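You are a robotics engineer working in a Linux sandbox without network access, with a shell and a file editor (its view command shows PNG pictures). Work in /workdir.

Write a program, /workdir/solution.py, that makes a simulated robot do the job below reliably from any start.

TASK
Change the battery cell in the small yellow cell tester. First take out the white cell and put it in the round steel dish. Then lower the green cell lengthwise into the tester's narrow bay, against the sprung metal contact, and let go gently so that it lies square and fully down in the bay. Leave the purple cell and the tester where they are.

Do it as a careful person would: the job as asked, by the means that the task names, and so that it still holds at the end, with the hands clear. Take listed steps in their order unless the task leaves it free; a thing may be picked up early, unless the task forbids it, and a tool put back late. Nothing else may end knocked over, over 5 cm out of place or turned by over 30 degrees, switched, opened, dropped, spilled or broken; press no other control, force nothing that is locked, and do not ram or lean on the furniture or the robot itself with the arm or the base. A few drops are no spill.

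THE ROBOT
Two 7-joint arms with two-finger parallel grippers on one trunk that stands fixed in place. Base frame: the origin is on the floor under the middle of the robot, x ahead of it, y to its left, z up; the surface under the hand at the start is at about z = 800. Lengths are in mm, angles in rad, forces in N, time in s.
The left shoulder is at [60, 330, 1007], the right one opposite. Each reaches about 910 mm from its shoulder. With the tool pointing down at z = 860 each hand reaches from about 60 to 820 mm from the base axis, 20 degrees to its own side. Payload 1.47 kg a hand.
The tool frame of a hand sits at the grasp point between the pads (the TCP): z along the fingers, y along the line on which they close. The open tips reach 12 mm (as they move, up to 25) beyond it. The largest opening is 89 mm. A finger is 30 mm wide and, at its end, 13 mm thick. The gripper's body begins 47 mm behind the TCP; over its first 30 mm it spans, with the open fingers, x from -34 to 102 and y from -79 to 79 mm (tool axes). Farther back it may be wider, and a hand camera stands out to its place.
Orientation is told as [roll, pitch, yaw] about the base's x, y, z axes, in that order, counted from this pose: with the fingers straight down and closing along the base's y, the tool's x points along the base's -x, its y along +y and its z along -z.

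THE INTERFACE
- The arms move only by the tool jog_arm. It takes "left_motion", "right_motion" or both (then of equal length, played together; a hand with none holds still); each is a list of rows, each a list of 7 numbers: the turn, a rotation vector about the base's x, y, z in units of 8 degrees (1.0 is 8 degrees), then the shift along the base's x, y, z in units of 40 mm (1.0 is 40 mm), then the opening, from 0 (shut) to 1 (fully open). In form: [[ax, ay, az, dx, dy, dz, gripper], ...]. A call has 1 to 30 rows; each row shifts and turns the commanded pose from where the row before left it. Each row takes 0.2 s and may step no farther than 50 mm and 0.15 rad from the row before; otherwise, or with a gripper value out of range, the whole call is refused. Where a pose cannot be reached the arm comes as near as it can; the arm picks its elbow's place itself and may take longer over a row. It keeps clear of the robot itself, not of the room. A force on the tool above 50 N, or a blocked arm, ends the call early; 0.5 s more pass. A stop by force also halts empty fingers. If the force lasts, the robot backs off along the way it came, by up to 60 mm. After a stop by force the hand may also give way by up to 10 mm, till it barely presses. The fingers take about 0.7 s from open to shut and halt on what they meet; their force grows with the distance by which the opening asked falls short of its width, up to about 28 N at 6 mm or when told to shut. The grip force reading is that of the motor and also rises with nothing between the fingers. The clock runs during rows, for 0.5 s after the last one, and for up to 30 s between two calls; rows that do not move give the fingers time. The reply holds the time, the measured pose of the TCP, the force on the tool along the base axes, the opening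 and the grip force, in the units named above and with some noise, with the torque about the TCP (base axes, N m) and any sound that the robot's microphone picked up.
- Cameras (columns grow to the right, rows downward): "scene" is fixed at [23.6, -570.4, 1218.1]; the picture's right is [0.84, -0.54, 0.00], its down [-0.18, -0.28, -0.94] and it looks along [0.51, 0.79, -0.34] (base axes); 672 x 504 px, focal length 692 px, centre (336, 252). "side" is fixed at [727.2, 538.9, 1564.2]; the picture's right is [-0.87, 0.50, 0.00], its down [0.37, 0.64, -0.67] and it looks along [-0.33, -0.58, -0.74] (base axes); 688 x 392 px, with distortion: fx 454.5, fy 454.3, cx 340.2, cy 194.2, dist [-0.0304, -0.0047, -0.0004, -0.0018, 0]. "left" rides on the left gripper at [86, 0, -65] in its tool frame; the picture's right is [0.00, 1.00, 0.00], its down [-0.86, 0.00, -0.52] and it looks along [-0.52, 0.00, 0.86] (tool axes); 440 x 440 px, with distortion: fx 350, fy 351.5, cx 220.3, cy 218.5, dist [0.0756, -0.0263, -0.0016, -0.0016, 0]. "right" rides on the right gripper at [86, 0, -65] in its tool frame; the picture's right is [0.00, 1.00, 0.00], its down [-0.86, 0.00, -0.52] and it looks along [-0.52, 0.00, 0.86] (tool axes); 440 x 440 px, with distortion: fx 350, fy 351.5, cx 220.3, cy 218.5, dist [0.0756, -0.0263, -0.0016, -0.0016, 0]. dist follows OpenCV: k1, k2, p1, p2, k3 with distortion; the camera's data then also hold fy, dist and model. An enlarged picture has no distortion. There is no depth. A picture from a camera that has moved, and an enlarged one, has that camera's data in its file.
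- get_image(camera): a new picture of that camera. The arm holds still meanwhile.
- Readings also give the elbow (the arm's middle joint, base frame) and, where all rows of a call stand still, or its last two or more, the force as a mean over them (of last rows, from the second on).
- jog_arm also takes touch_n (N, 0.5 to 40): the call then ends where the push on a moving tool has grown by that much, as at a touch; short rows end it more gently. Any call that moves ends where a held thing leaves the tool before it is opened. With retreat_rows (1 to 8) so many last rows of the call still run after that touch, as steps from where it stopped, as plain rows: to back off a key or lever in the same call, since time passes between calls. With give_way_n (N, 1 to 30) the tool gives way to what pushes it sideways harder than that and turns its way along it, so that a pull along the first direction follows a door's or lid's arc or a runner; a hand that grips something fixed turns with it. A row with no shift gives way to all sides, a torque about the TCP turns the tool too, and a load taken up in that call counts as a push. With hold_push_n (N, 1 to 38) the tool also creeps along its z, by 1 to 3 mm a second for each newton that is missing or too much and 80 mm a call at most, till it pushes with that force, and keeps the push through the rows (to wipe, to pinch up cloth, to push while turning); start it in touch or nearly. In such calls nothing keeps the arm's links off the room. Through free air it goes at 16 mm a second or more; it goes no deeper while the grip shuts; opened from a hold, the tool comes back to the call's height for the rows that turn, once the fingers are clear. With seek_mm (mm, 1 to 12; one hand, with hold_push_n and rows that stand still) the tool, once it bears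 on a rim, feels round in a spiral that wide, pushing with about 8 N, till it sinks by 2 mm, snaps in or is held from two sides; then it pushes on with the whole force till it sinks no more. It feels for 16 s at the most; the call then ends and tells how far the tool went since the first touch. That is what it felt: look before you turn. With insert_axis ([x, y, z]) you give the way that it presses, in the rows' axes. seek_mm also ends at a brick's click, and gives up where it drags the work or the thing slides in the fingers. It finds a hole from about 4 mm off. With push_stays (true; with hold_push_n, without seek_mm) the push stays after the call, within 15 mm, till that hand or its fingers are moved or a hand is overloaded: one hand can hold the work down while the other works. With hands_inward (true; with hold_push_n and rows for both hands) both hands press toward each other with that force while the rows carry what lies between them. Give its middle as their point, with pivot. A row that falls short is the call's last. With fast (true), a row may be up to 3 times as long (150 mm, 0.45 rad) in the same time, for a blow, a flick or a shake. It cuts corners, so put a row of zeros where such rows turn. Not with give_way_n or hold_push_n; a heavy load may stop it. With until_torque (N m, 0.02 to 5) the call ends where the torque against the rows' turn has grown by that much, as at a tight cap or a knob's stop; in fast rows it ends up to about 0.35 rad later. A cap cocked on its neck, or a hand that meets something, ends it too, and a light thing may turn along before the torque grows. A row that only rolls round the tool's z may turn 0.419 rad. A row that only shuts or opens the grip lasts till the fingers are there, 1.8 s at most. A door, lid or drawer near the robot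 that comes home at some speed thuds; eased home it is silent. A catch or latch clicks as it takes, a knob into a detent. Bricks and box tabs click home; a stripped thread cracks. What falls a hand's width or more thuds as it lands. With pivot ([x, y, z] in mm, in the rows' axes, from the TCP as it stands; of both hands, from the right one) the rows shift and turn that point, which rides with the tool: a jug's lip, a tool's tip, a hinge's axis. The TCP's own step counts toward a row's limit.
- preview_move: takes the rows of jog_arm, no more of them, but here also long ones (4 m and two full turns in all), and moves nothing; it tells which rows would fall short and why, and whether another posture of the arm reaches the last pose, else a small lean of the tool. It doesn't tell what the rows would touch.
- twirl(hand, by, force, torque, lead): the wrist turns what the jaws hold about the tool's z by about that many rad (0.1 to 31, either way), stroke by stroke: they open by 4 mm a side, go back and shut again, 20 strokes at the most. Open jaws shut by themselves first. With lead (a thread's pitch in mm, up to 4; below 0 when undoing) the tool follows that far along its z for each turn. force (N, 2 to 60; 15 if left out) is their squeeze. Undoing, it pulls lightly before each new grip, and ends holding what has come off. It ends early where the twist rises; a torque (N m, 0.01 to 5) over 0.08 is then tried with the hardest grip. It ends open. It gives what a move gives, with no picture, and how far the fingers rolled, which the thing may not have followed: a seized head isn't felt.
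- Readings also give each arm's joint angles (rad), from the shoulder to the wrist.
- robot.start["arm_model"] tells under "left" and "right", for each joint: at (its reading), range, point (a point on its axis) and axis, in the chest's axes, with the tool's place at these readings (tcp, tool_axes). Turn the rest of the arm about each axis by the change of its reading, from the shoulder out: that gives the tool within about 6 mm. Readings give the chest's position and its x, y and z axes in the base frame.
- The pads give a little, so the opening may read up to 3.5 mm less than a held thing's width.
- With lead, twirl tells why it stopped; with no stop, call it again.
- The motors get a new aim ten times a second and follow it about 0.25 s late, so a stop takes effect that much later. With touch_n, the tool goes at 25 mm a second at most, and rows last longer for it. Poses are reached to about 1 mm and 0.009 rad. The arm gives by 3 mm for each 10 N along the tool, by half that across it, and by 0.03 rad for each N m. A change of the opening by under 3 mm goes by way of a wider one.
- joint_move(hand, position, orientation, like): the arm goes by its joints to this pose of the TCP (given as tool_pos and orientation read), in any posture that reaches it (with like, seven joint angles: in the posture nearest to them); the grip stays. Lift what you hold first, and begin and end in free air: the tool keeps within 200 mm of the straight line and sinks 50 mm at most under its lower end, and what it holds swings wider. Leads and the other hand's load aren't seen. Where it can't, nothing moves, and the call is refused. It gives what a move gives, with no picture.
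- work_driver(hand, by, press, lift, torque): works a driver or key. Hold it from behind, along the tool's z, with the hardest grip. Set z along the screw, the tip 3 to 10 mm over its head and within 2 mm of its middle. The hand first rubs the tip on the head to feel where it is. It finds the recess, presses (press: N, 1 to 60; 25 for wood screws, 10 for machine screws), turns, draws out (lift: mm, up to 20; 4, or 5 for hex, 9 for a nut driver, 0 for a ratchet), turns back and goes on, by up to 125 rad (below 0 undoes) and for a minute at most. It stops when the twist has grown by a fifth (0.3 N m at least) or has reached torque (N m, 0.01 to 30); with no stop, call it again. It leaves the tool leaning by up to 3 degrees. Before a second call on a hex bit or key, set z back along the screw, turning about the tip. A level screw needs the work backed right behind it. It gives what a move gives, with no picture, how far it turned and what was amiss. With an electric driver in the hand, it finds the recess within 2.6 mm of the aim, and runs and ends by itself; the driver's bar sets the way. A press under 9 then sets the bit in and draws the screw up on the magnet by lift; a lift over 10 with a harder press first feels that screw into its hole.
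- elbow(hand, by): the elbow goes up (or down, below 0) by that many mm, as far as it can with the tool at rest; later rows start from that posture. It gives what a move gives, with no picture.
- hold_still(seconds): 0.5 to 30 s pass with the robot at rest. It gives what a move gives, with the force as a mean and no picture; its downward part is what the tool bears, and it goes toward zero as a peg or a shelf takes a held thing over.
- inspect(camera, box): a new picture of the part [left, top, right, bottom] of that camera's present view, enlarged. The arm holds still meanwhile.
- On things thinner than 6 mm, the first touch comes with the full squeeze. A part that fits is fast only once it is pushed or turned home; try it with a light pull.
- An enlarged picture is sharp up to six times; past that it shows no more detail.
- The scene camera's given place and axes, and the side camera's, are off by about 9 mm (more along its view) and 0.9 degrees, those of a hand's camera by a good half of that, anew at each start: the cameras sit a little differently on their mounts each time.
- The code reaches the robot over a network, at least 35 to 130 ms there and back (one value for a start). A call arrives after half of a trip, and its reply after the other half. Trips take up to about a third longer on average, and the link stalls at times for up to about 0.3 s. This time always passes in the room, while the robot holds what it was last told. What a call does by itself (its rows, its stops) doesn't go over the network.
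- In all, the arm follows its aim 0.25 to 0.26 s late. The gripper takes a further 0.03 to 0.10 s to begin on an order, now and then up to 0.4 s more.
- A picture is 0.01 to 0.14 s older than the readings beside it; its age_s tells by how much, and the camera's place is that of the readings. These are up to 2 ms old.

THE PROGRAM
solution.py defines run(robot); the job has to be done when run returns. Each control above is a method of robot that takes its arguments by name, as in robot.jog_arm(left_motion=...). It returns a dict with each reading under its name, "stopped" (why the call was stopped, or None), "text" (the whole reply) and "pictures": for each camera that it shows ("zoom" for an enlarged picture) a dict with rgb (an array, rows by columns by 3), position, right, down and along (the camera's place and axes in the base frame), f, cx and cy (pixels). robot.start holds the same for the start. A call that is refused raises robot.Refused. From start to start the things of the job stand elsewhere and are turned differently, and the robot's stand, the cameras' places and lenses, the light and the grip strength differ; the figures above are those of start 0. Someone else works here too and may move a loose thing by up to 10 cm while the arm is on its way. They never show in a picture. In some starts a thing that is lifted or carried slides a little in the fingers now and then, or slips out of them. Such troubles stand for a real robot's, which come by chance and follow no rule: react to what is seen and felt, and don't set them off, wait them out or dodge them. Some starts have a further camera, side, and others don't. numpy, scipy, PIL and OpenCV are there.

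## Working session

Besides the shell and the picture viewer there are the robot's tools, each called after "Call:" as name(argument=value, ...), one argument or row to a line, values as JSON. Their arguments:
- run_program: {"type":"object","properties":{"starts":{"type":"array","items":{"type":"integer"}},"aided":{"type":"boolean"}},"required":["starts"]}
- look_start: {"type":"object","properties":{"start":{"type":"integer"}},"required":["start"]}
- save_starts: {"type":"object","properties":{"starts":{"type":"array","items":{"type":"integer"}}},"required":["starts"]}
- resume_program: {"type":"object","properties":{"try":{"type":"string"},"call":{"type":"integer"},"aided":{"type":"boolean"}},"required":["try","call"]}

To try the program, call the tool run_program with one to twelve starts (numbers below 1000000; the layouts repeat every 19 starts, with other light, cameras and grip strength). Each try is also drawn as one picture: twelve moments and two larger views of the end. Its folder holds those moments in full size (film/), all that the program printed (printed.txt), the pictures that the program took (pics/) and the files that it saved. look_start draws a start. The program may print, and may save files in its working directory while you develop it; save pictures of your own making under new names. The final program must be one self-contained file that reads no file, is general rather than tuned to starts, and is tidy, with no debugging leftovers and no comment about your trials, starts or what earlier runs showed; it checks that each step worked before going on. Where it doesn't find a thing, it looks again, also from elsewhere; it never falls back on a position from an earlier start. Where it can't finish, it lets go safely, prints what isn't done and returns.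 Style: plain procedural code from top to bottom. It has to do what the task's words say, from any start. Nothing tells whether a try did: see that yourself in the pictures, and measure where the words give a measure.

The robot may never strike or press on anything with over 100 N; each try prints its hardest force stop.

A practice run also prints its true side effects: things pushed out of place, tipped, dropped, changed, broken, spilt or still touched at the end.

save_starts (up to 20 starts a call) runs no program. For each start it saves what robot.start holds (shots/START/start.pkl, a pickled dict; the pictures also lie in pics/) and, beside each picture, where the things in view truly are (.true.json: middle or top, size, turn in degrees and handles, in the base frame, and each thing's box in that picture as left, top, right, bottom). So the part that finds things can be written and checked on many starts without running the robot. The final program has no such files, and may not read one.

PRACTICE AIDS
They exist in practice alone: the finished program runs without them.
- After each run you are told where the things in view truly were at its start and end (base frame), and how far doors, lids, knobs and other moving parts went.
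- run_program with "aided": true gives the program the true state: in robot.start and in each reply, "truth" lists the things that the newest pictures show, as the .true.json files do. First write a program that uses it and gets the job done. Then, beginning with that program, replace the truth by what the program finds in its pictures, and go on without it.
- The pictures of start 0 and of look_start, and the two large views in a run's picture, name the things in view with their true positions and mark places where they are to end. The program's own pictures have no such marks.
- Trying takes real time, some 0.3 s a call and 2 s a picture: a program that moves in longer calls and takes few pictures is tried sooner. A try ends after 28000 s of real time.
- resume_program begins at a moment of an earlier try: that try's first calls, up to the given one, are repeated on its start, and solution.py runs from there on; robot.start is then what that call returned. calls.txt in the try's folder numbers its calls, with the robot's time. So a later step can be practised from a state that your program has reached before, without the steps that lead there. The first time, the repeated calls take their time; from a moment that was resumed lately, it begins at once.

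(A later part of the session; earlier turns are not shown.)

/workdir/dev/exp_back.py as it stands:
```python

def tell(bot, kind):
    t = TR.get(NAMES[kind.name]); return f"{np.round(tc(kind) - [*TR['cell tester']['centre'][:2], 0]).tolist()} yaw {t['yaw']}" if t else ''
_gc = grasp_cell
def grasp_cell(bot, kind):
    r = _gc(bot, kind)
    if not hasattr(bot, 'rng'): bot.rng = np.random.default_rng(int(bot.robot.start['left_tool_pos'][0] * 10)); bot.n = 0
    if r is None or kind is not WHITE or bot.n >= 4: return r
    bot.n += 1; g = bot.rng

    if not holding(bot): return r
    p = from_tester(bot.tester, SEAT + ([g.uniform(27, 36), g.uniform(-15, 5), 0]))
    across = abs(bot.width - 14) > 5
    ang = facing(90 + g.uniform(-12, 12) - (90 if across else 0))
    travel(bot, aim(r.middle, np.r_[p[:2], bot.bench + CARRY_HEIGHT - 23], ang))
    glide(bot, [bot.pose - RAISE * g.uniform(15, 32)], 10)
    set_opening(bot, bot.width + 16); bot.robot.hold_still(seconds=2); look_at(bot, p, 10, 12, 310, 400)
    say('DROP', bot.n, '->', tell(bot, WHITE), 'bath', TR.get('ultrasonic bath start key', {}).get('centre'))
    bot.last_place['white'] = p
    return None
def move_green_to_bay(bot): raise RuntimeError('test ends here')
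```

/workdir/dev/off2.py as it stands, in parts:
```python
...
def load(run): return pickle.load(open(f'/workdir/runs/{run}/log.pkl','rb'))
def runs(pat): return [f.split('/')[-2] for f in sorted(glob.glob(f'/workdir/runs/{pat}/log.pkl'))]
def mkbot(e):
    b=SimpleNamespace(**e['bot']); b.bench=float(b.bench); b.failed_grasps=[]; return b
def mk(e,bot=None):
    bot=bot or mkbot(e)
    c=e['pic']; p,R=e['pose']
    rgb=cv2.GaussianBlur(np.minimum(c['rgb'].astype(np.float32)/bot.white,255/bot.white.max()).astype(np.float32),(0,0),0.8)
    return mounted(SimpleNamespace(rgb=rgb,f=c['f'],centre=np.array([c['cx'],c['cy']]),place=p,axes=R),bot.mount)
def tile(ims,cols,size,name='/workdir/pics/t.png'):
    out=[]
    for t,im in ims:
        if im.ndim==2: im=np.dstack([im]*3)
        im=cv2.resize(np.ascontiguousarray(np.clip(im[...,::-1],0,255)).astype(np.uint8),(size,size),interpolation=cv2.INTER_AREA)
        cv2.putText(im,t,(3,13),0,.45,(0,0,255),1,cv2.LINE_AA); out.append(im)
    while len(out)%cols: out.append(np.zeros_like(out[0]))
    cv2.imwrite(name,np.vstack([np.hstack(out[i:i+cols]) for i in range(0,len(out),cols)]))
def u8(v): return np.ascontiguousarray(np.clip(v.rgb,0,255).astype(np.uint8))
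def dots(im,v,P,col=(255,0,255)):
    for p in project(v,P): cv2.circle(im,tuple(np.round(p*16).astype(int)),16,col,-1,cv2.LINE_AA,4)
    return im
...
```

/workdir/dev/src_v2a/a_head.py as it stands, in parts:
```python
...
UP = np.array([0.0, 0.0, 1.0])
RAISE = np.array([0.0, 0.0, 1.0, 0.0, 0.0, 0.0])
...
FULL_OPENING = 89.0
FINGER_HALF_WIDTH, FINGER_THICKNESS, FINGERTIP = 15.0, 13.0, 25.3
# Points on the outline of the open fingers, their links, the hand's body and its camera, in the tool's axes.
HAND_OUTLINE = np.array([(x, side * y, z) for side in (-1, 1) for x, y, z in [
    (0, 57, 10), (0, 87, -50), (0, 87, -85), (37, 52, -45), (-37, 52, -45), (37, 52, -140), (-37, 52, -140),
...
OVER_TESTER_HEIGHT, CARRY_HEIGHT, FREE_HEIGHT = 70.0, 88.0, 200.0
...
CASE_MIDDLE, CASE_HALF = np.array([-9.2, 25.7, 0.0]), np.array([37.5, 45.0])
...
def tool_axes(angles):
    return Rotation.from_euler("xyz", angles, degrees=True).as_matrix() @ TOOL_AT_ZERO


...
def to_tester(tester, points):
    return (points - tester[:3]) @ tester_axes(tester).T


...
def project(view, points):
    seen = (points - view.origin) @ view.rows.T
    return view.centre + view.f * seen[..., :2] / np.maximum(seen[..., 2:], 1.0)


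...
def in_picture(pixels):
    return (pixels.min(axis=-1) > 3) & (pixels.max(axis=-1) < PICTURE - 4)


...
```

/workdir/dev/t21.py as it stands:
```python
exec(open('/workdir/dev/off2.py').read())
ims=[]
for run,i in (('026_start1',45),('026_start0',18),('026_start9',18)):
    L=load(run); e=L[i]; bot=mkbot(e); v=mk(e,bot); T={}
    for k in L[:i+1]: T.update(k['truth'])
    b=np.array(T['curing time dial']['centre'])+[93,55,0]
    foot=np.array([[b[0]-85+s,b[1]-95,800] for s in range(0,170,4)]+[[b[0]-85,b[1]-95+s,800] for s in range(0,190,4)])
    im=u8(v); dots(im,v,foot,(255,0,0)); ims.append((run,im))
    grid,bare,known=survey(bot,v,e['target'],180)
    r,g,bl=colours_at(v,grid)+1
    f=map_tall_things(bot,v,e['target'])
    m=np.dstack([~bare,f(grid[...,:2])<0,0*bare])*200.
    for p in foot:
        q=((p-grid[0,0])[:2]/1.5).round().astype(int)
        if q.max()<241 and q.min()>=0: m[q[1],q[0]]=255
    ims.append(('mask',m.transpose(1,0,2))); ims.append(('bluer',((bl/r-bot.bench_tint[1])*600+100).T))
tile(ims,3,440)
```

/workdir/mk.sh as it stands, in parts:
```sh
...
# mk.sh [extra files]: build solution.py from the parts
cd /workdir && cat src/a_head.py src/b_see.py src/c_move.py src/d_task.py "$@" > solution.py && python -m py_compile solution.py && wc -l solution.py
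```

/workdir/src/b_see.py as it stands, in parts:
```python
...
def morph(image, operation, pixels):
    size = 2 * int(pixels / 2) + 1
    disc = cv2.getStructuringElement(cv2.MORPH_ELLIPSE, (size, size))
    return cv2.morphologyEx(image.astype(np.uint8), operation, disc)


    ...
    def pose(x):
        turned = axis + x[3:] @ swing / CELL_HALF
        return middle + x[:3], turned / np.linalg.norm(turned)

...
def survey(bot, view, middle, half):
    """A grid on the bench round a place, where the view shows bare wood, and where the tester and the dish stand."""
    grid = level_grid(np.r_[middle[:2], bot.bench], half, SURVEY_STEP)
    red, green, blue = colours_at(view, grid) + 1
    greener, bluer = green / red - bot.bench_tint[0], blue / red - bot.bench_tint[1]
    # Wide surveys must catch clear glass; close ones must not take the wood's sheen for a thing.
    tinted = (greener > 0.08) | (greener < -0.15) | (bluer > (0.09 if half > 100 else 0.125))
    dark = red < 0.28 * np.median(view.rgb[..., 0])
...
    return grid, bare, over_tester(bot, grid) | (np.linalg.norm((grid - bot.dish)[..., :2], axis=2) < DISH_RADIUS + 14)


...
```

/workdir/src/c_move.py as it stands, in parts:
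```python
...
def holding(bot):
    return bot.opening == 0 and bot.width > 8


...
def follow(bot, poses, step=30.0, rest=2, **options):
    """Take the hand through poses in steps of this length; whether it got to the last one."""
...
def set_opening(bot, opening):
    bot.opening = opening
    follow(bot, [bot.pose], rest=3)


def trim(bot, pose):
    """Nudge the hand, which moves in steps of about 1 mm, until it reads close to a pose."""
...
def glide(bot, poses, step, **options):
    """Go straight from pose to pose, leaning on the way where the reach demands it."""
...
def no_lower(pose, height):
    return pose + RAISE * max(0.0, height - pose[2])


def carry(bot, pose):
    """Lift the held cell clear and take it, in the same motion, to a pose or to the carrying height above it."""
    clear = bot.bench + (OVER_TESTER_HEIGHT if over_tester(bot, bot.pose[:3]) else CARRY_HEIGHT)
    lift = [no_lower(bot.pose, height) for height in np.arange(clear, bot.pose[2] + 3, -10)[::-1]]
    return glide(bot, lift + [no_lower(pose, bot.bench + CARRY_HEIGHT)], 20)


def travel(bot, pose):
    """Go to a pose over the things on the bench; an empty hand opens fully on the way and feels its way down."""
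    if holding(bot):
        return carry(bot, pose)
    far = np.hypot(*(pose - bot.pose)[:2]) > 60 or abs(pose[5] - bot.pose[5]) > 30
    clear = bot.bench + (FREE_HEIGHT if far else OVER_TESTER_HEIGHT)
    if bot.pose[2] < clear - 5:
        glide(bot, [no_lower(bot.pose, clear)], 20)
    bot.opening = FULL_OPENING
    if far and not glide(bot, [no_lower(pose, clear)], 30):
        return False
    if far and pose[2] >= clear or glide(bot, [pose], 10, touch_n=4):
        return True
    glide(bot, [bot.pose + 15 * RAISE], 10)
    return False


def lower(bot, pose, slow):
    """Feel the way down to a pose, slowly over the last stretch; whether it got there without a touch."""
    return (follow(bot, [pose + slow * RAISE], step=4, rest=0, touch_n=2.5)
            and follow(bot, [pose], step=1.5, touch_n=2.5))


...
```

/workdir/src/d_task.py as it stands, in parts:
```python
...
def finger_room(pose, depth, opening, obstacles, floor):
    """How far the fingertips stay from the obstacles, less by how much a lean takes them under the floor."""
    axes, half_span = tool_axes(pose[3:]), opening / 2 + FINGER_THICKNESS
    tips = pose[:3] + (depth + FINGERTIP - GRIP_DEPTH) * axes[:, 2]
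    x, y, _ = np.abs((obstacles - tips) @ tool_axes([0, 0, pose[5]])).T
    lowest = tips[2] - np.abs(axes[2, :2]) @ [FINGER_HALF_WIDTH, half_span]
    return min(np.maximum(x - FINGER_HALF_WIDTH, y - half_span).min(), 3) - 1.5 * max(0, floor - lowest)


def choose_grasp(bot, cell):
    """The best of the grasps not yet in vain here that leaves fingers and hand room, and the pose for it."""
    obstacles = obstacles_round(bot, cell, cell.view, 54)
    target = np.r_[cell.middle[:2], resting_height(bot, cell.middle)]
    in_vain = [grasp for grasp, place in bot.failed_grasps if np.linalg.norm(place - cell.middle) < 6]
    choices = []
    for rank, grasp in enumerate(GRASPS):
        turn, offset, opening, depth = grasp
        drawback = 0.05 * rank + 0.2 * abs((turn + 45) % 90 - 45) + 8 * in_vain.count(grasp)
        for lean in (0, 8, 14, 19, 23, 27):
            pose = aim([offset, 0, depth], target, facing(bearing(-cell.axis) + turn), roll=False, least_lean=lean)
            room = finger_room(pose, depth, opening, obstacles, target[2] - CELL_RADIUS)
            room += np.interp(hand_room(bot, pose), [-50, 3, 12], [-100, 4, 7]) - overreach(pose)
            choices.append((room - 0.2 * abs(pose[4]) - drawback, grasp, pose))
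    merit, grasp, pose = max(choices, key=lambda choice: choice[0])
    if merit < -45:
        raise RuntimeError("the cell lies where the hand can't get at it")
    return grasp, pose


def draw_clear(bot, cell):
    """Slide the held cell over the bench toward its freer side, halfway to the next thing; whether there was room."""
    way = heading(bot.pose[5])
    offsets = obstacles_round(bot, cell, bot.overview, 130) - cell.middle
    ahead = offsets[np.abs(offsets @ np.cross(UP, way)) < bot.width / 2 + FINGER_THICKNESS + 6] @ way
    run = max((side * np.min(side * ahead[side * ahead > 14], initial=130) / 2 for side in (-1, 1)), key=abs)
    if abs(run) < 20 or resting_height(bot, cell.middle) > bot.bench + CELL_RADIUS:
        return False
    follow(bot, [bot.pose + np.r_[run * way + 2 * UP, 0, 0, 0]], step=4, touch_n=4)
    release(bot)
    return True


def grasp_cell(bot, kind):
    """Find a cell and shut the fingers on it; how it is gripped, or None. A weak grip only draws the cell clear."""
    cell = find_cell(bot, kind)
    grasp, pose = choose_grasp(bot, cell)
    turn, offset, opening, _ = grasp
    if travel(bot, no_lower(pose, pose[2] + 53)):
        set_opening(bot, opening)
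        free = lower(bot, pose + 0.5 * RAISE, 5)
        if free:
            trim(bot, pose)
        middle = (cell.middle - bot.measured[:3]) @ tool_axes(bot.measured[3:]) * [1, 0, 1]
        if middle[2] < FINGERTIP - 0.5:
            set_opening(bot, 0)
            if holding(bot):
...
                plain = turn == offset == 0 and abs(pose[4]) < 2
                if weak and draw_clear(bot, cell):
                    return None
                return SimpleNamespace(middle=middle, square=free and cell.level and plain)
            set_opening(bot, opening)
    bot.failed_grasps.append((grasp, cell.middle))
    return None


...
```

View /workdir/pics/t.png

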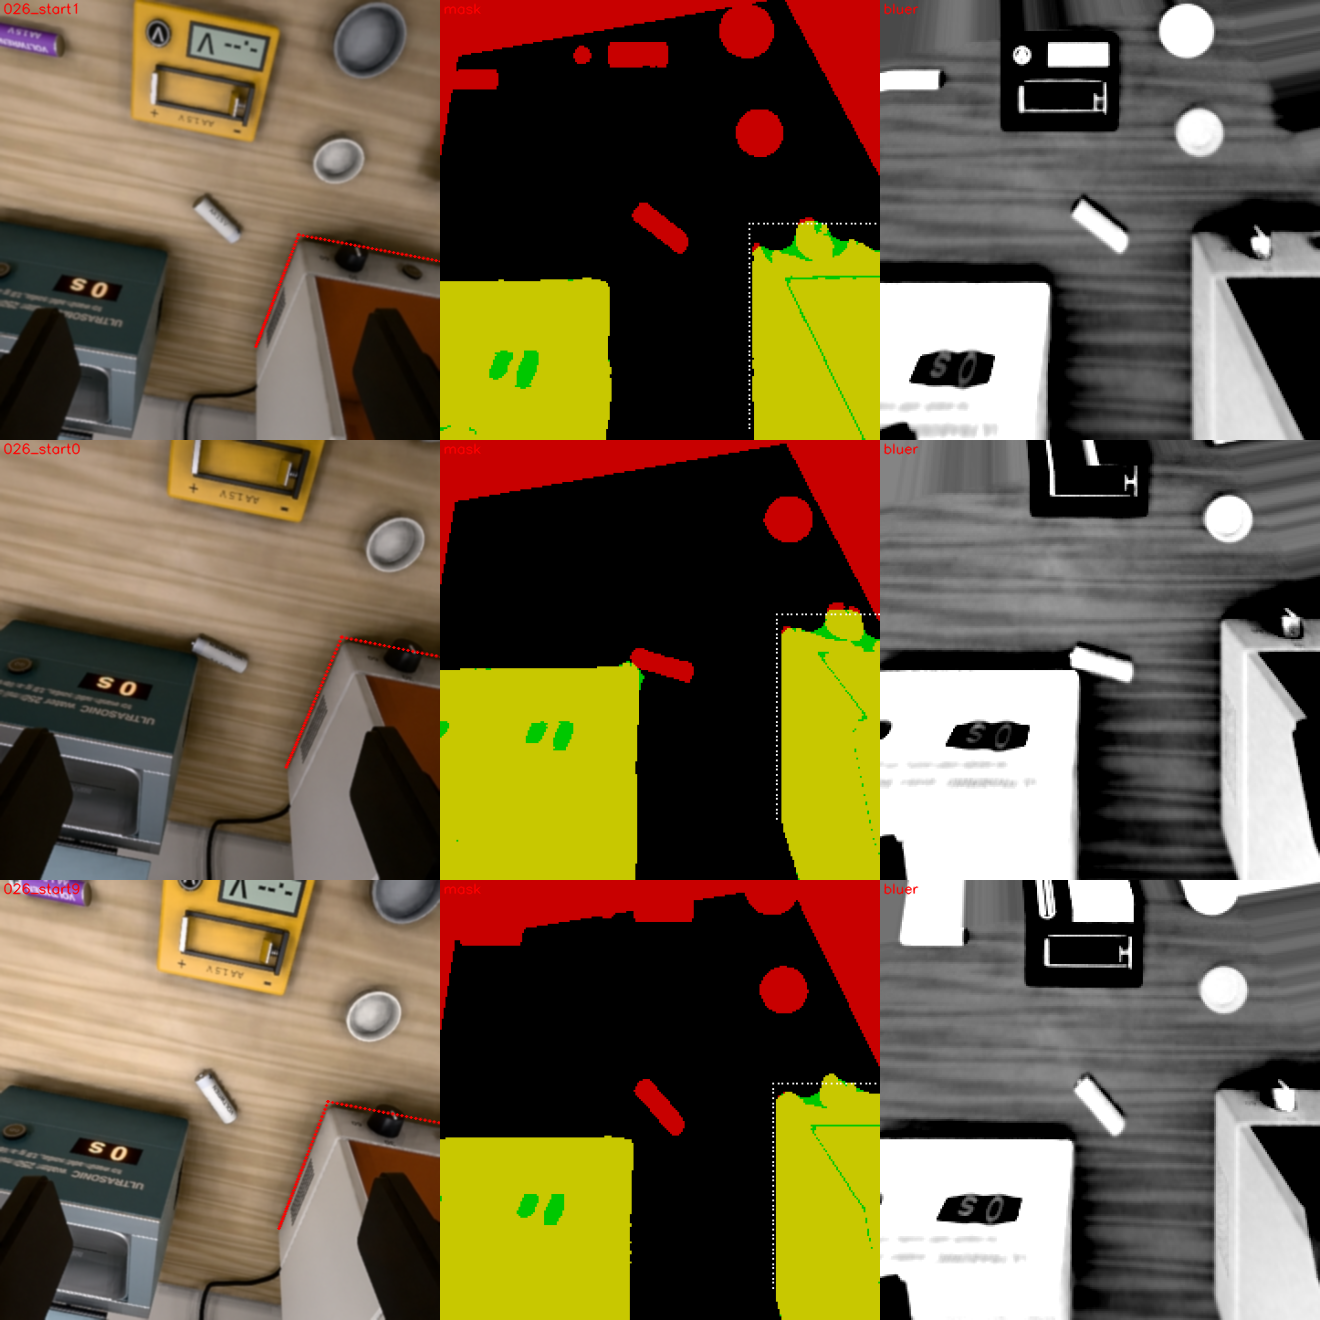

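```bash
cd /workdir && python - <<'E'
p='src/b_see.py'; s=open(p).read()
s=s.replace('''    # Wide surveys must catch clear glass; close ones must not take the wood's sheen for a thing.
    tinted = (greener > 0.08) | (greener < -0.15) | (bluer > (0.09 if half > 100 else 0.125))
    dark = red < 0.28 * np.median(view.rgb[..., 0])
    bare = (morph(tinted | dark, cv2.MORPH_OPEN, 5) == 0) & in_picture(project(view, grid))
''','''    light = red / (np.median(view.rgb[..., 0]) + 1)
    # Wide surveys must catch clear glass and grey walls in the shade; close ones must let the wood's sheen pass.
    sheen = 0.09 * np.minimum(light, 1) ** 2 + 0.01 if half > 100 else 0.125
    taken = (greener > 0.08) | (greener < -0.15) | (bluer > sheen) | (light < 0.28)
    bare = (morph(taken, cv2.MORPH_OPEN, 5) == 0) & in_picture(project(view, grid))
''')
open(p,'w').write(s)
p='src/c_move.py'; s=open(p).read()
s=s.replace('''    return glide(bot, lift + [no_lower(pose, bot.bench + CARRY_HEIGHT)], 20)
''','''    end = no_lower(pose, bot.bench + CARRY_HEIGHT)
    # Beside large things there is no room for the camera to swing round: come away from them first.
    away = [np.r_[end[:3], bot.pose[3:]]] if bot.tall_things(bot.pose[:2]) < TURNING_ROOM else []
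    return glide(bot, lift + away + [end], 20)
''')
s=s.replace('''def travel(bot, pose):
    """Go to a pose over the things on the bench; an empty hand opens fully on the way and feels its way down."""''','''def travel(bot, pose, opening=FULL_OPENING):
    """Go to a pose over the things on the bench; an empty hand takes this opening on the way and feels its way down."""''')
s=s.replace("    bot.opening = FULL_OPENING\n    if far","    bot.opening = opening\n    if far")
open(p,'w').write(s)
p='src/a_head.py'; s=open(p).read()
s=s.replace("FINGER_HALF_WIDTH, FINGER_THICKNESS, FINGERTIP = 15.0, 13.0, 25.3\n","FINGER_HALF_WIDTH, FINGER_THICKNESS, FINGERTIP = 15.0, 13.0, 25.3\nTURNING_ROOM = 130.0\n")
open(p,'w').write(s)
p='src/d_task.py'; s=open(p).read()
s=s.replace('''    follow(bot, [bot.pose + np.r_[run * way + 2 * UP, 0, 0, 0]], step=4, touch_n=4)
''','''    follow(bot, [bot.measured + 2.5 * RAISE], step=2)
    follow(bot, [bot.pose + np.r_[run * way, 0, 0, 0]], step=4, touch_n=5)
''')
s=s.replace('''        drawback = 0.05 * rank + 0.2 * abs((turn + 45) % 90 - 45) + 8 * in_vain.count(grasp)
''','''        drawback = 0.05 * rank + 0.2 * abs((turn + 45) % 90 - 45)
        drawback += sum(4 * (failed[0] == turn) + 4 * (failed == grasp) for failed in in_vain)
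''')
a=s.index('    if travel(bot, no_lower(pose, pose[2] + 53)):'); b=s.index('    bot.failed_grasps.append')
s=s[:a]+'''    plain = cell.level and turn == offset == 0 and abs(pose[4]) < 2
    weak = turn % 90 or abs(offset) > 12 or offset and abs(pose[4]) > 10
    if travel(bot, pose + 53 * RAISE, opening):
        square = lower(bot, pose + 0.5 * RAISE, 5) and plain
        if square:
            trim(bot, pose)
        middle = (cell.middle - bot.measured[:3]) @ tool_axes(bot.measured[3:]) * [1, 0, 1]
        if middle[2] < FINGERTIP - 0.5:
            set_opening(bot, 0)
            if holding(bot):
                return None if weak and draw_clear(bot, cell) else SimpleNamespace(middle=middle, square=square)
            set_opening(bot, opening)
'''+s[b:]
open(p,'w').write(s)
E
python dev/t21.py; cat > dev/t22.py <<'E'
exec(open('/workdir/dev/off2.py').read())
res=[];ims=[]
for run in runs('01[2-9]*')+runs('02*'):
    try: L=load(run)
    except Exception: continue
    allt={}; n=0
    for i,e in enumerate(L):
        allt.update(e['truth'])
        if 'bench_tint' not in e['bot'] or e['tag'] not in('examine','find_cell'): continue
        bot=mkbot(e)
        if bot.dish.shape!=(3,): continue
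        v=mk(e,bot)
        if v.f/np.linalg.norm(v.origin-e['target'])>2: continue
        n+=1
        if n>4: break
        grid,bare,known=survey(bot,v,e['target'],130)
        ok=in_picture(project(v,grid))&(project(v,grid)[...,1]<290)
        rel=to_tester(bot.tester,grid)-CASE_MIDDLE
        free=ok&(rel[...,1]<70)&(rel[...,1]>-200)&(rel[...,0]<120)&~((np.abs(rel[...,:2])<CASE_HALF+12).all(-1))&(np.linalg.norm((grid-bot.dish)[...,:2],axis=2)>110)&(grid[...,1]>-60)&(grid[...,0]>260)
        for k,t in allt.items():
            if 'battery' in k: free&=np.linalg.norm(grid[...,:2]-t['centre'][:2],axis=2)>40
        c=(free&~bare).sum(); res.append(c)
        if c>0:
            im=u8(v); dots(im,v,grid[~bare][::2]); ims.append((c,f'{run} {i} {c}',im))
print(len(res),np.percentile(res,[50,75,90,95,99,100]))
ims.sort(key=lambda x:-x[0]); tile([x[1:] for x in ims[:12]],4,360,'/workdir/pics/t2.png')
E
python dev/t22.py
```

```text
113 [ 0.  0.  0. 20. 63. 90.]
```

View /workdir/pics/t.png

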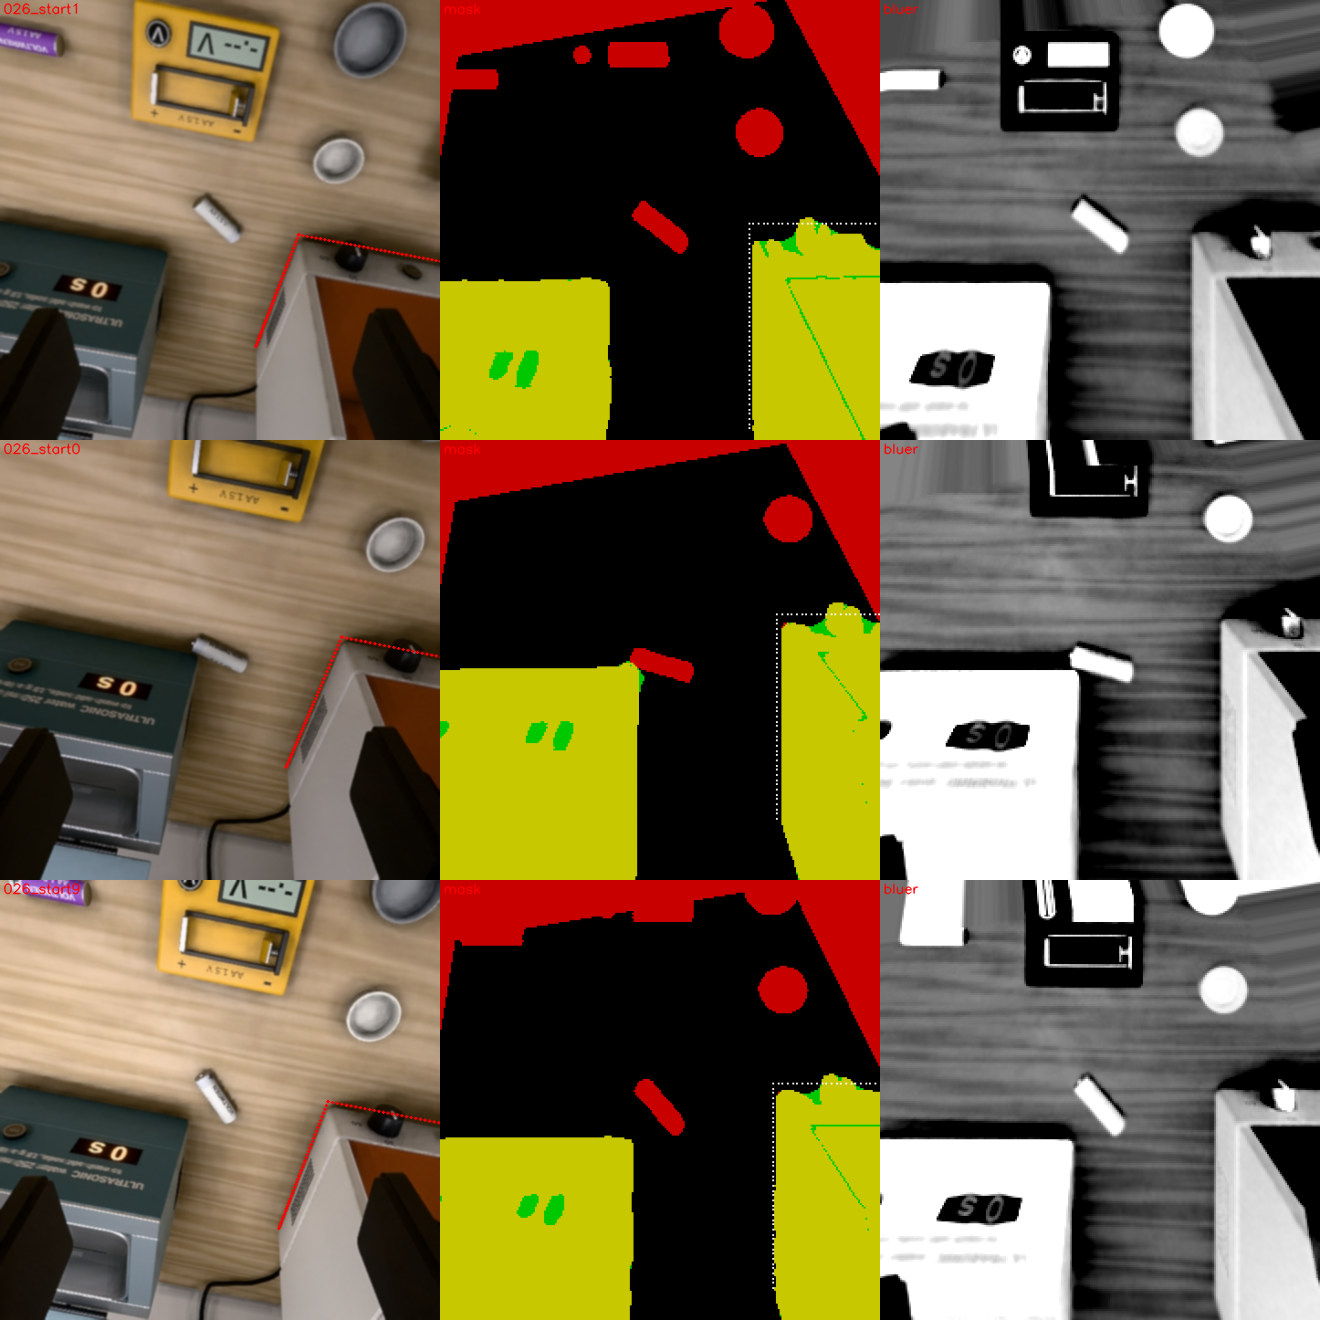

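View /workdir/pics/t2.png

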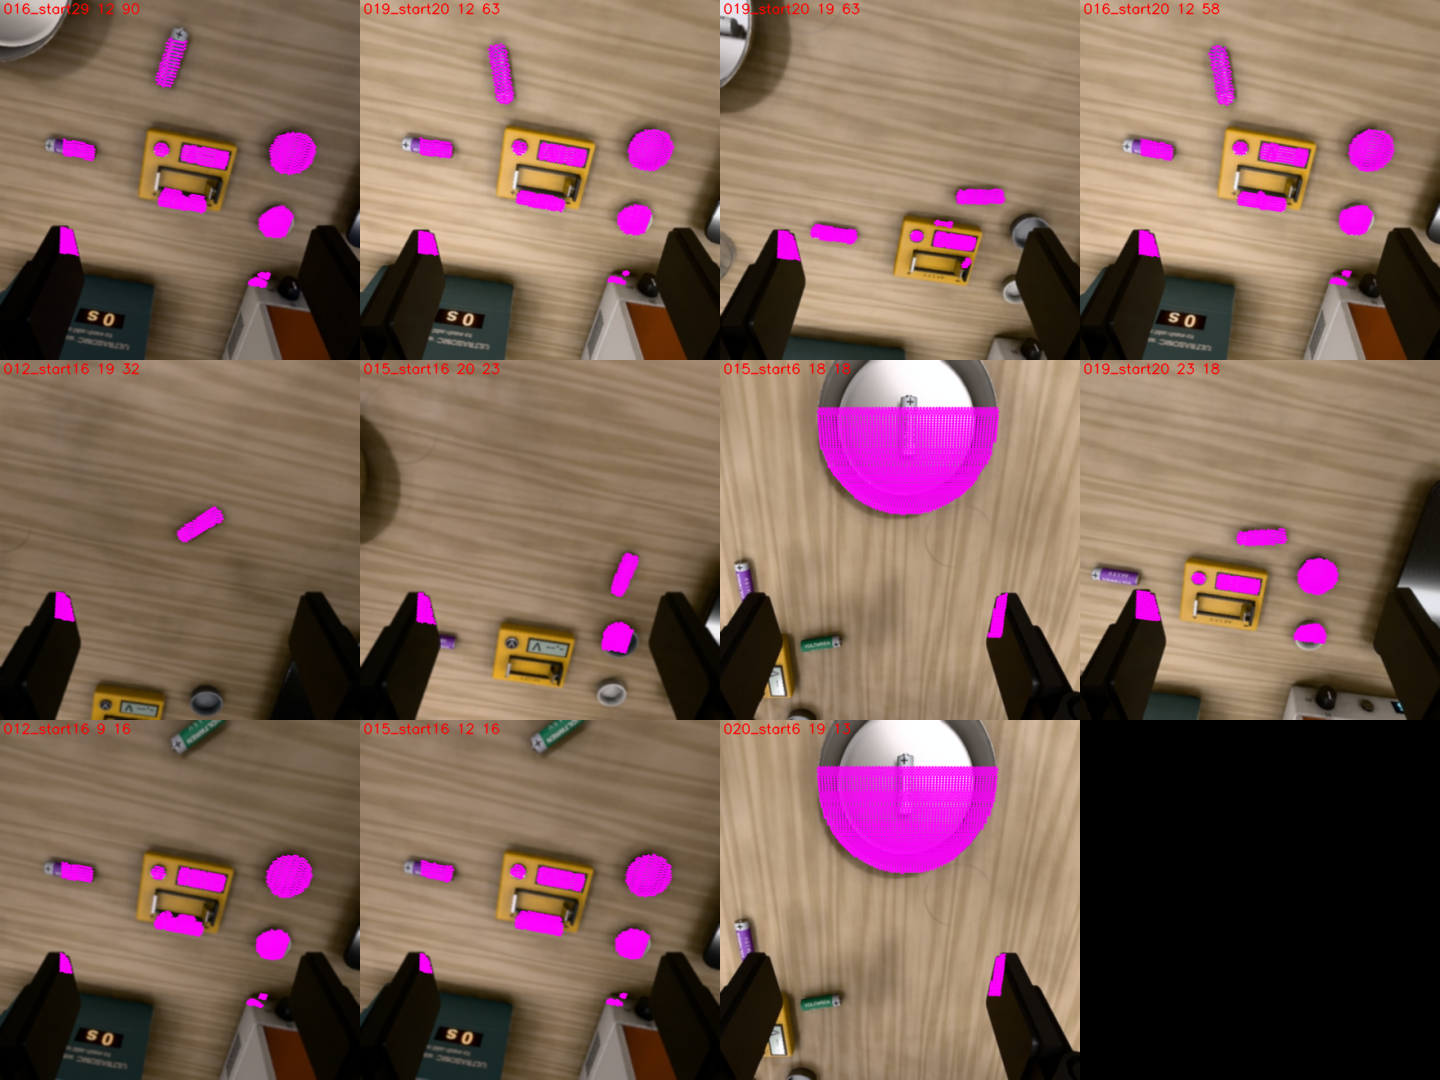

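```bash
cd /workdir && python - <<'E'
p='src/d_task.py'; s=open(p).read()
s=s.replace('''    """How far the fingertips stay from the obstacles, less by how much a lean takes them under the floor."""''','''    """How far the fingertips stay from the obstacles, less a penalty where a lean makes them meet the floor early."""''')
s=s.replace('''    lowest = tips[2] - np.abs(axes[2, :2]) @ [FINGER_HALF_WIDTH, half_span]
    return min(np.maximum(x - FINGER_HALF_WIDTH, y - half_span).min(), 3) - 1.5 * max(0, floor - lowest)
''','''    early = max(0.0, floor - tips[2] + np.abs(axes[2, :2]) @ [FINGER_HALF_WIDTH, half_span])
    room = min(np.maximum(x - FINGER_HALF_WIDTH, y - half_span).min(), 3)
    return room - 1.5 * early - 20 * (depth + early > FINGERTIP)
''')
open(p,'w').write(s)
E
python dev/t15.py '026*' | grep -v '(0, 0, 30'; ./mk.sh dev/wrap.py dev/exp_back.py && python dev/mock.py | tail -3
```

```text
026_start0 18 white [156.   9.] -106.0 (270, -11, 60, 20.0) [  0. -19. 344.] hand 3 finger 3.0 -2.3 run [-56.   7.]
026_start0 22 white [157.   6.] -106.0 (270, -6, 60, 20.0) [  0. -23. 344.] hand 4 finger 1.2 -3.7 run [-56.   7.]
026_start0 26 white [156.   4.] -106.0 (270, -11, 60, 20.0) [  0. -23. 344.] hand 6 finger 3.0 -4.8 run [-56.   7.]
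026_start0 30 white [154.   4.] -106.0 (270, -6, 60, 20.0) [  0. -23. 344.] hand 4 finger 1.4 -3.5 run [-54.   7.]
026_start0 34 white [136.   8.] -106.0 (270, 0, 60, 20.0) [  0. -19. 344.] hand 9 finger 3.0 3.0 run [-45.  17.]
026_start0 39 white [150.   9.] -86.0 (90, 11, 60, 20.0) [  0.  13. 184.] hand 2 finger 0.3 -1.5 run [-7. 55.]
026_start0 47 white [142.   9.] -86.0 (90, 11, 60, 20.0) [  0.   8. 184.] hand 3 finger 3.0 3.0 run [-10.  52.]
026_start0 52 white [97. -7.] 89.0 (180, 24, 22, 23.0) [ 0.  0. 89.] hand 17 finger 3.0 3.0 run [-65.  65.]
026_start0 56 white [ 96. -56.] 89.0 (90, 0, 60, 20.0) [ 0. -4. -1.] hand 18 finger 3.0 3.0 run [-30.   7.]
026_start0 61 white [157.   0.] 52.0 (90, -6, 60, 20.0) [  0. -21. 322.] hand 0 finger 2.2 -1.6 run [-60.   7.]
026_start0 65 white [110.  38.] 50.0 (90, -6, 60, 20.0) [  0.  -1. 320.] hand 14 finger 3.0 3.0 run [-30.  38.]
026_start1 18 white [90. -1.] -88.0 (270, 0, 60, 20.0) [ 0. -8.  2.] hand 32 finger 3.0 3.0 run [-26.  36.]
026_start1 23 white [146. -29.] -97.0 (270, -6, 60, 20.0) [  0. -27.  -7.] hand -3 finger 1.4 -5.4 run [-53.   8.]
026_start1 31 white [144. -29.] -96.0 (270, -6, 60, 20.0) [  0. -27.  -6.] hand -2 finger 3.0 -3.8 run [-53.   8.]
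026_start1 35 white [ 93. -23.] -96.0 (270, -6, 60, 20.0) [ 0. -8. -6.] hand 35 finger 3.0 3.0 run [-27.   7.]
026_start1 40 white [130.  16.] -72.0 (90, 0, 60, 20.0) [  0.  18. 198.] hand 6 finger 3.0 3.0 run [-8. 42.]
026_start1 45 white [115.  32.] 52.0 (105, -11, 60, 20.0) [  0. -11. 337.] hand 6 finger 3.0 3.0 run [-33.   8.]
026_start9 18 white [132.  12.] -139.0 (270, -6, 60, 20.0) [  0. -11. 311.] hand 10 finger 3.0 3.0 run [-58.  20.]
026_start9 25 [968. 175. 807.] the cell lies where the hand can't get at it
1070 solution.py
Not done: put the white cell in the dish; seat the green cell in the tester's bay (the tester wasn't found).
40 end 14
```

Call:
run_program(
  starts=[0,1,3],
  aided=true,
)

```text
start 0: the program ran to its end; ended at 645 s after 308 calls; force stops 0; side effects: none; picture: runs/027_start0/film.png
truly, at the start (base frame, mm): white battery cell middle [689.0, 171.0, 823.0], turned -90.0 degrees; dish top [360.0, -51.0, 814.0], turned 128.0 degrees; green battery cell middle [570.0, 121.0, 807.0], turned -24.0 degrees; tester bay top [669.0, 171.0, 816.0], turned -90.0 degrees; kitchen scale tare button middle [514.0, 385.0, 819.0], slid to -0.0 (shut 0.0, open 2.0); steel parts dish middle [360.0, -51.0, 821.0], turned 128.0 degrees; grey resin ball cup middle [620.0, 270.0, 806.0], turned -90.0 degrees; kitchen scale middle [600.0, 440.0, 809.0], turned -90.0 degrees; sprung contact middle [669.0, 195.0, 824.0], slid to -0.0 (shut 0.0, open 5.0); cell tester key middle [638.0, 142.0, 818.0], slid to -0.0 (shut 0.0, open 2.0); cell tester middle [660.0, 170.0, 814.0], turned -90.0 degrees; white resin ball cup middle [700.0, 280.0, 806.0], turned -90.0 degrees; lab beaker middle [710.0, -95.0, 847.0], turned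 -90.0 degrees; purple battery cell middle [659.0, 50.0, 807.0], turned -90.0 degrees; curing time dial middle [772.0, 315.0, 826.0], turned to 0.0 degrees (shut 0.0, open 180.0)
truly, at the end (base frame, mm): white battery cell middle [815.0, 140.0, 807.0], turned -91.0 degrees; dish top [360.0, -51.0, 814.0], turned 128.0 degrees; green battery cell middle [570.0, 121.0, 807.0], turned -24.0 degrees; tester bay top [669.0, 171.0, 816.0], turned -90.0 degrees; steel parts dish middle [360.0, -51.0, 821.0], turned 128.0 degrees; cell tester key middle [638.0, 142.0, 818.0], slid to -0.0 (shut 0.0, open 2.0); purple battery cell middle [659.0, 50.0, 807.0], turned -90.0 degrees; cell tester middle [660.0, 170.0, 814.0], turned -90.0 degrees; sprung contact middle [669.0, 195.0, 824.0], slid to -0.0 (shut 0.0, open 5.0); lab beaker middle [710.0, -95.0, 847.0], turned -90.0 degrees; grey resin ball cup middle [620.0, 270.0, 806.0], turned -90.0 degrees; ultrasonic bath start key middle [819.0, 41.0, 867.0], slid to -0.0 (shut 0.0, open 2.0); white resin ball cup middle [700.0, 280.0, 806.0], turned -90.0 degrees; kitchen scale tare button middle [514.0, 385.0, 819.0], slid to -0.0 (shut 0.0, open 2.0)
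truly, parts that move: kitchen scale tare button slides from 0 (shut) to 2 (open) mm: -0 at the start, -0 to -0 on the way, -0 at the end; sprung contact slides from 0 (shut) to 5 (open) mm: -0 at the start, -0 to -0 on the way, -0 at the end; cell tester key slides from 0 (shut) to 2 (open) mm: -0 at the start, -0 to -0 on the way, -0 at the end; curing time dial turns from 0 (shut) to 180 (open) degrees: 0 at the start, 0 to 0 on the way, 0 at the end; ultrasonic bath start key slides from 0 (shut) to 2 (open) mm: -0 at the start, -0 to -0 on the way, -0 at the end; curing box start key slides from 0 (shut) to 2 (open) mm: -0 at the start, -0 to -0 on the way, -0 at the end; curing box lid turns from 0 (shut) to 100 (open) degrees: -0 at the start, -0 to -0 on the way, -0 at the end; ultrasonic bath lid turns from 0 (shut) to 105 (open) degrees: 105 at the start, 105 to 105 on the way, 105 at the end
72 cal [669.0, 144.2, 816.1, -0.1] 10
129 DROP 1 -> [97.0, -11.0, 807.0] yaw -90.0 bath [818.0, 40.0, 867.0]
140 grasp (0, 24, 22, 23.0) [757.2 184.2 830.    0.    0.2  89.9]
158 stop grasp_cell/grasp_cell/draw_clear short [-2.5 12.  -1.5] w 13.8 UNREACHED
161 stop grasp_cell/draw_clear/release short [-2.7  0.4 -7.1] w 22.8 UNREACHED
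161 drawn True [ -5.3 -28.6]
161 grip None 22.8
177 grasp (270, -6, 60, 20.0) [748.  106.7 826.8   0.   -2.9  -0.1]
194 grip ('[-6.   0.  20.7]', False) 50.1
212 DROP 2 -> [32.0, -2.0, 823.0] yaw -90.0 bath [818.0, 40.0, 867.0]
249 DROP 3 -> [137.0, -9.0, 807.0] yaw -90.0 bath [818.0, 40.0, 867.0]
259 grasp (270, 6, 60, 20.0) [794.3 161.2 827.7   0.  -26.4  -0.7]
259    room 3 2.7
284 drawn True [-55.7  -1.5]
284 grip None 58.8
299 grasp (0, 24, 22, 23.0) [747.5 184.3 830.1   0.    0.   89.3]
312 grip None 21.6
326 grasp (180, -24, 22, 23.0) [747.7 184.6 830.1   0.    0.  269.3]
355 drawn True [ -3.6 -42. ]
355 grip None 22.7
377 grasp (270, -6, 60, 20.0) [740.3  96.2 826.9   0.   -1.9  -1.1]
394 grip ('[-6.3  0.  21.2]', False) 50.0
410 DROP 4 -> [146.0, -48.0, 807.0] yaw -107.0 bath [818.0, 40.0, 867.0]
419 grasp (270, -6, 60, 20.0) [792.7 127.  822.2   0.  -27.  343.1]
419    room -4 -13.3
435 stop grasp_cell/travel/glide short [ 1.4 -0.4 60.5] w 60.1 
436 grip None 60.1
461 grasp (270, -11, 60, 20.0) [789.3 128.  821.2   0.  -23.  343.2]
461    room -7 -9.4
477 stop grasp_cell/travel/glide short [-1.5 -0.8 59.5] w 60.0 
478 grip None 60.0
502 grasp (285, -6, 60, 20.0) [792.3 123.1 822.4   0.  -26.2  -1.7]
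502    room -9 -7.5
517 stop grasp_cell/grasp_cell/lower short [-0.8 -0.8  2.8] w 59.8 
520 grip None 60.2
533 exam 63 white [814.8 139.5 807.1] None
542 exam 66 white [812.8 141.2 807.1] None
552 exam 69 white [815.4 139.5 807.1] None
561 exam 72 white [696.3 279.3 807.1] None
574 exam 75 white [ 743.6 -132.4  807.1] None
584 exam 77 white [ 745.2 -198.5  807.1] None
597 exam 81 white [615.2 267.  807.1] None
616 exam 86 white [814.2 140.5 807.1] None
630 exam 90 white [727.9 -86.8 807.1] None
Not done: put the white cell in the dish; seat the green cell in the tester's bay (the white cell wasn't found).
645 end 94

start 1: the program ran to its end; ended at 531 s after 247 calls; force stops 0; side effects: none; picture: runs/027_start1/film.png
truly, at the start (base frame, mm): white battery cell middle [739.0, 221.0, 823.0], turned -90.0 degrees; dish top [507.0, -52.0, 814.0], turned -111.0 degrees; green battery cell middle [627.0, 165.0, 807.0], turned 17.0 degrees; tester bay top [719.0, 221.0, 816.0], turned -90.0 degrees; steel parts dish middle [507.0, -52.0, 821.0], turned -111.0 degrees; kitchen scale tare button middle [564.0, 435.0, 819.0], slid to -0.0 (shut 0.0, open 2.0); lab beaker middle [760.0, -45.0, 847.0], turned -90.0 degrees
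truly, at the end (base frame, mm): white battery cell middle [893.0, 231.0, 807.0], turned 26.0 degrees; dish top [507.0, -52.0, 814.0], turned -111.0 degrees; green battery cell middle [627.0, 165.0, 807.0], turned 17.0 degrees; tester bay top [718.0, 221.0, 816.0], turned -90.0 degrees; steel parts dish middle [507.0, -52.0, 821.0], turned -111.0 degrees; purple battery cell middle [709.0, 100.0, 807.0], turned -90.0 degrees; cell tester key middle [687.0, 192.0, 818.0], slid to -0.0 (shut 0.0, open 2.0); lab beaker middle [760.0, -45.0, 847.0], turned -90.0 degrees; cell tester middle [709.0, 220.0, 814.0], turned -90.0 degrees; sprung contact middle [718.0, 245.0, 824.0], slid to -0.0 (shut 0.0, open 5.0); grey resin ball cup middle [670.0, 320.0, 806.0], turned -90.0 degrees; ultrasonic bath start key middle [870.0, 92.0, 867.0], slid to -0.0 (shut 0.0, open 2.0)
truly, parts that move: kitchen scale tare button slides from 0 (shut) to 2 (open) mm: -0 at the start, -0 to -0 on the way, -0 at the end; cell tester key slides from 0 (shut) to 2 (open) mm: -0 at the start, -0 to -0 on the way, -0 at the end; sprung contact slides from 0 (shut) to 5 (open) mm: -0 at the start, -0 to -0 on the way, -0 at the end; ultrasonic bath start key slides from 0 (shut) to 2 (open) mm: -0 at the start, -0 to -0 on the way, -0 at the end; curing time dial turns from 0 (shut) to 180 (open) degrees: 0 at the start, 0 to 0 on the way, 0 at the end; curing box start key slides from 0 (shut) to 2 (open) mm: -0 at the start, -0 to -0 on the way, -0 at the end; curing box lid turns from 0 (shut) to 100 (open) degrees: -0 at the start, -0 to -0 on the way, -0 at the end; ultrasonic bath lid turns from 0 (shut) to 105 (open) degrees: 105 at the start, 105 to 105 on the way, 105 at the end
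74 cal [719.1, 194.2, 816.0, -0.0] 10
132 DROP 1 -> [144.0, 10.0, 807.0] yaw -179.0 bath [868.0, 90.0, 867.0]
145 grasp (0, 0, 30, 23.0) [844.1 230.1 828.2   0.  -22.8   1. ]
145    room 11 1.7
152 stop grasp_cell/grasp_cell/lower short [0.6 0.2 0.2] w 29.7 
154 grip ('[ 0.8 -0.  23.4]', False) 13.7
172 DROP 2 -> [151.0, -46.0, 807.0] yaw -96.0 bath [868.0, 90.0, 867.0]
184 grasp (270, -6, 60, 20.0) [846.3 176.2 822.1   0.  -26.9  -6.6]
184    room -3 -9.0
193 stop grasp_cell/travel/glide short [-0.1 -0.9 58.3] w 59.4 
195 grip None 59.4
209 grasp (270, -11, 60, 20.0) [842.8 176.7 821.1   0.  -22.9  -6.5]
209    room -6 -5.0
225 stop grasp_cell/grasp_cell/lower short [-0.1  0.1  3.6] w 60.0 
235 drawn True [-73.2   8.6]
235 grip None 57.6
259 grasp (270, -6, 60, 20.0) [796.6 181.9 825.8   0.   -9.   -6.3]
275 grip ('[-5.4 -0.  20.4]', False) 50.0
292 DROP 3 -> [116.0, 17.0, 807.0] yaw -70.0 bath [868.0, 90.0, 867.0]
308 grasp (90, 0, 60, 20.0) [820.4 235.8 826.4   0.   14.3 199.6]
326 grip ('[ 0.   0.  20.7]', False) 50.0
346 DROP 4 -> [159.0, 0.0, 807.0] yaw 44.0 bath [868.0, 90.0, 867.0]
355 exam 43 white [748.1 328.  807. ] None
368 grasp (270, 0, 60, 20.0) [860.7 227.2 824.2   0.  -30.6 313.9]
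368    room 11 -7.3
376 stop grasp_cell/travel/glide short [-45.6 -24.3  -0.1] w 60.1 UNREACHED
376 grip None 60.1
393 exam 50 white [869.4 220.1 807. ] ('match 0.96 level False err', '[ 0.8  0.  -1.5]', 'slope -0.3')
393 grasp (285, -6, 60, 20.0) [857.  227.1 822.6   0.  -24.8 328.9]
393    room 3 -6.5
418 stop grasp_cell/grasp_cell/lower short [-1.7  1.6  2.4] w 60.1 
418 grip None 60.1
445 grasp (270, 0, 60, 20.0) [860.3 227.2 824.2   0.  -30.6 313.9]
445    room 10 -7.3
453 stop grasp_cell/travel/glide short [-44.6 -23.9  -1.4] w 60.2 UNREACHED
453 grip None 60.2
471 grasp (285, -6, 60, 20.0) [855.8 227.  822.6   0.  -24.8 328.9]
471    room 4 -6.0
496 stop grasp_cell/grasp_cell/lower short [-0.9  2.   2.5] w 60.0 
498 stop grasp_cell/grasp_cell/set_opening short [2.  1.1 7. ] w 0.0 UNREACHED
500 grip None 60.4
503 stop find_cell/travel/glide short [-1.3 -1.2 -7.9] w 60.4 UNREACHED
Not done: put the white cell in the dish; seat the green cell in the tester's bay (the cell lies where the hand can't get at it).
531 end 62

start 3: the program ran to its end; ended at 206 s after 93 calls; force stops 0; side effects: none; picture: runs/027_start3/film.png
truly, at the start (base frame, mm): white battery cell middle [689.0, 171.0, 823.0], turned -90.0 degrees; dish top [482.0, -91.0, 814.0], turned -160.0 degrees; green battery cell middle [478.0, 102.0, 807.0], turned -37.0 degrees; tester bay top [669.0, 171.0, 816.0], turned -90.0 degrees; kitchen scale tare button middle [514.0, 385.0, 819.0], slid to -0.0 (shut 0.0, open 2.0); steel parts dish middle [482.0, -91.0, 821.0], turned -160.0 degrees; grey resin ball cup middle [620.0, 270.0, 806.0], turned -90.0 degrees; cell tester key middle [638.0, 142.0, 818.0], slid to -0.0 (shut 0.0, open 2.0); sprung contact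 middle [669.0, 195.0, 824.0], slid to -0.0 (shut 0.0, open 5.0); cell tester middle [660.0, 170.0, 814.0], turned -90.0 degrees; kitchen scale middle [600.0, 440.0, 809.0], turned -90.0 degrees; purple battery cell middle [659.0, 50.0, 807.0], turned -90.0 degrees; white resin ball cup middle [700.0, 280.0, 806.0], turned -90.0 degrees; lab beaker middle [710.0, -95.0, 847.0], turned -90.0 degrees; curing time dial middle [772.0, 315.0, 826.0], turned to 0.0 degrees (shut 0.0, open 180.0)
truly, at the end (base frame, mm): white battery cell middle [915.0, 250.0, 807.0], turned 112.0 degrees; dish top [482.0, -91.0, 814.0], turned -160.0 degrees; green battery cell middle [478.0, 102.0, 807.0], turned -37.0 degrees; tester bay top [669.0, 171.0, 816.0], turned -90.0 degrees; steel parts dish middle [482.0, -91.0, 821.0], turned -160.0 degrees; cell tester key middle [638.0, 142.0, 818.0], slid to -0.0 (shut 0.0, open 2.0); purple battery cell middle [659.0, 50.0, 807.0], turned -90.0 degrees; cell tester middle [660.0, 170.0, 814.0], turned -90.0 degrees; sprung contact middle [669.0, 195.0, 824.0], slid to -0.0 (shut 0.0, open 5.0); lab beaker middle [710.0, -95.0, 847.0], turned -90.0 degrees; grey resin ball cup middle [620.0, 270.0, 806.0], turned -90.0 degrees; ultrasonic bath start key middle [818.0, 40.0, 867.0], slid to -0.0 (shut 0.0, open 2.0); white resin ball cup middle [700.0, 280.0, 806.0], turned -90.0 degrees; kitchen scale tare button middle [514.0, 385.0, 819.0], slid to -0.0 (shut 0.0, open 2.0)
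truly, parts that move: kitchen scale tare button slides from 0 (shut) to 2 (open) mm: -0 at the start, -0 to -0 on the way, -0 at the end; cell tester key slides from 0 (shut) to 2 (open) mm: -0 at the start, -0 to -0 on the way, -0 at the end; sprung contact slides from 0 (shut) to 5 (open) mm: -0 at the start, -0 to -0 on the way, -0 at the end; curing time dial turns from 0 (shut) to 180 (open) degrees: 0 at the start, 0 to 0 on the way, 0 at the end; ultrasonic bath start key slides from 0 (shut) to 2 (open) mm: -0 at the start, -0 to -0 on the way, -0 at the end; curing box start key slides from 0 (shut) to 2 (open) mm: -0 at the start, -0 to -0 on the way, -0 at the end; curing box lid turns from 0 (shut) to 100 (open) degrees: -0 at the start, -0 to -0 on the way, -0 at the end; ultrasonic bath lid turns from 0 (shut) to 105 (open) degrees: 105 at the start, 105 to 105 on the way, 105 at the end
74 cal [669.2, 144.2, 816.1, 0.0] 10
132 DROP 1 -> [45.0, 29.0, 807.0] yaw 90.0 bath [818.0, 40.0, 867.0]
148 grasp (270, 11, 60, 20.0) [715.6 198.4 827.2   0.    0.    0.1]
167 grip ('[11.7 -0.  21.4]', False) 50.0
185 DROP 2 -> [255.0, 80.0, 807.0] yaw 112.0 bath [818.0, 40.0, 867.0]
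190 stop examine/travel/glide short [-0.4 -0.5 14.6] w 88.8 
Not done: put the white cell in the dish; seat the green cell in the tester's bay (the cell lies where the hand can't get at it).
206 end 26
```

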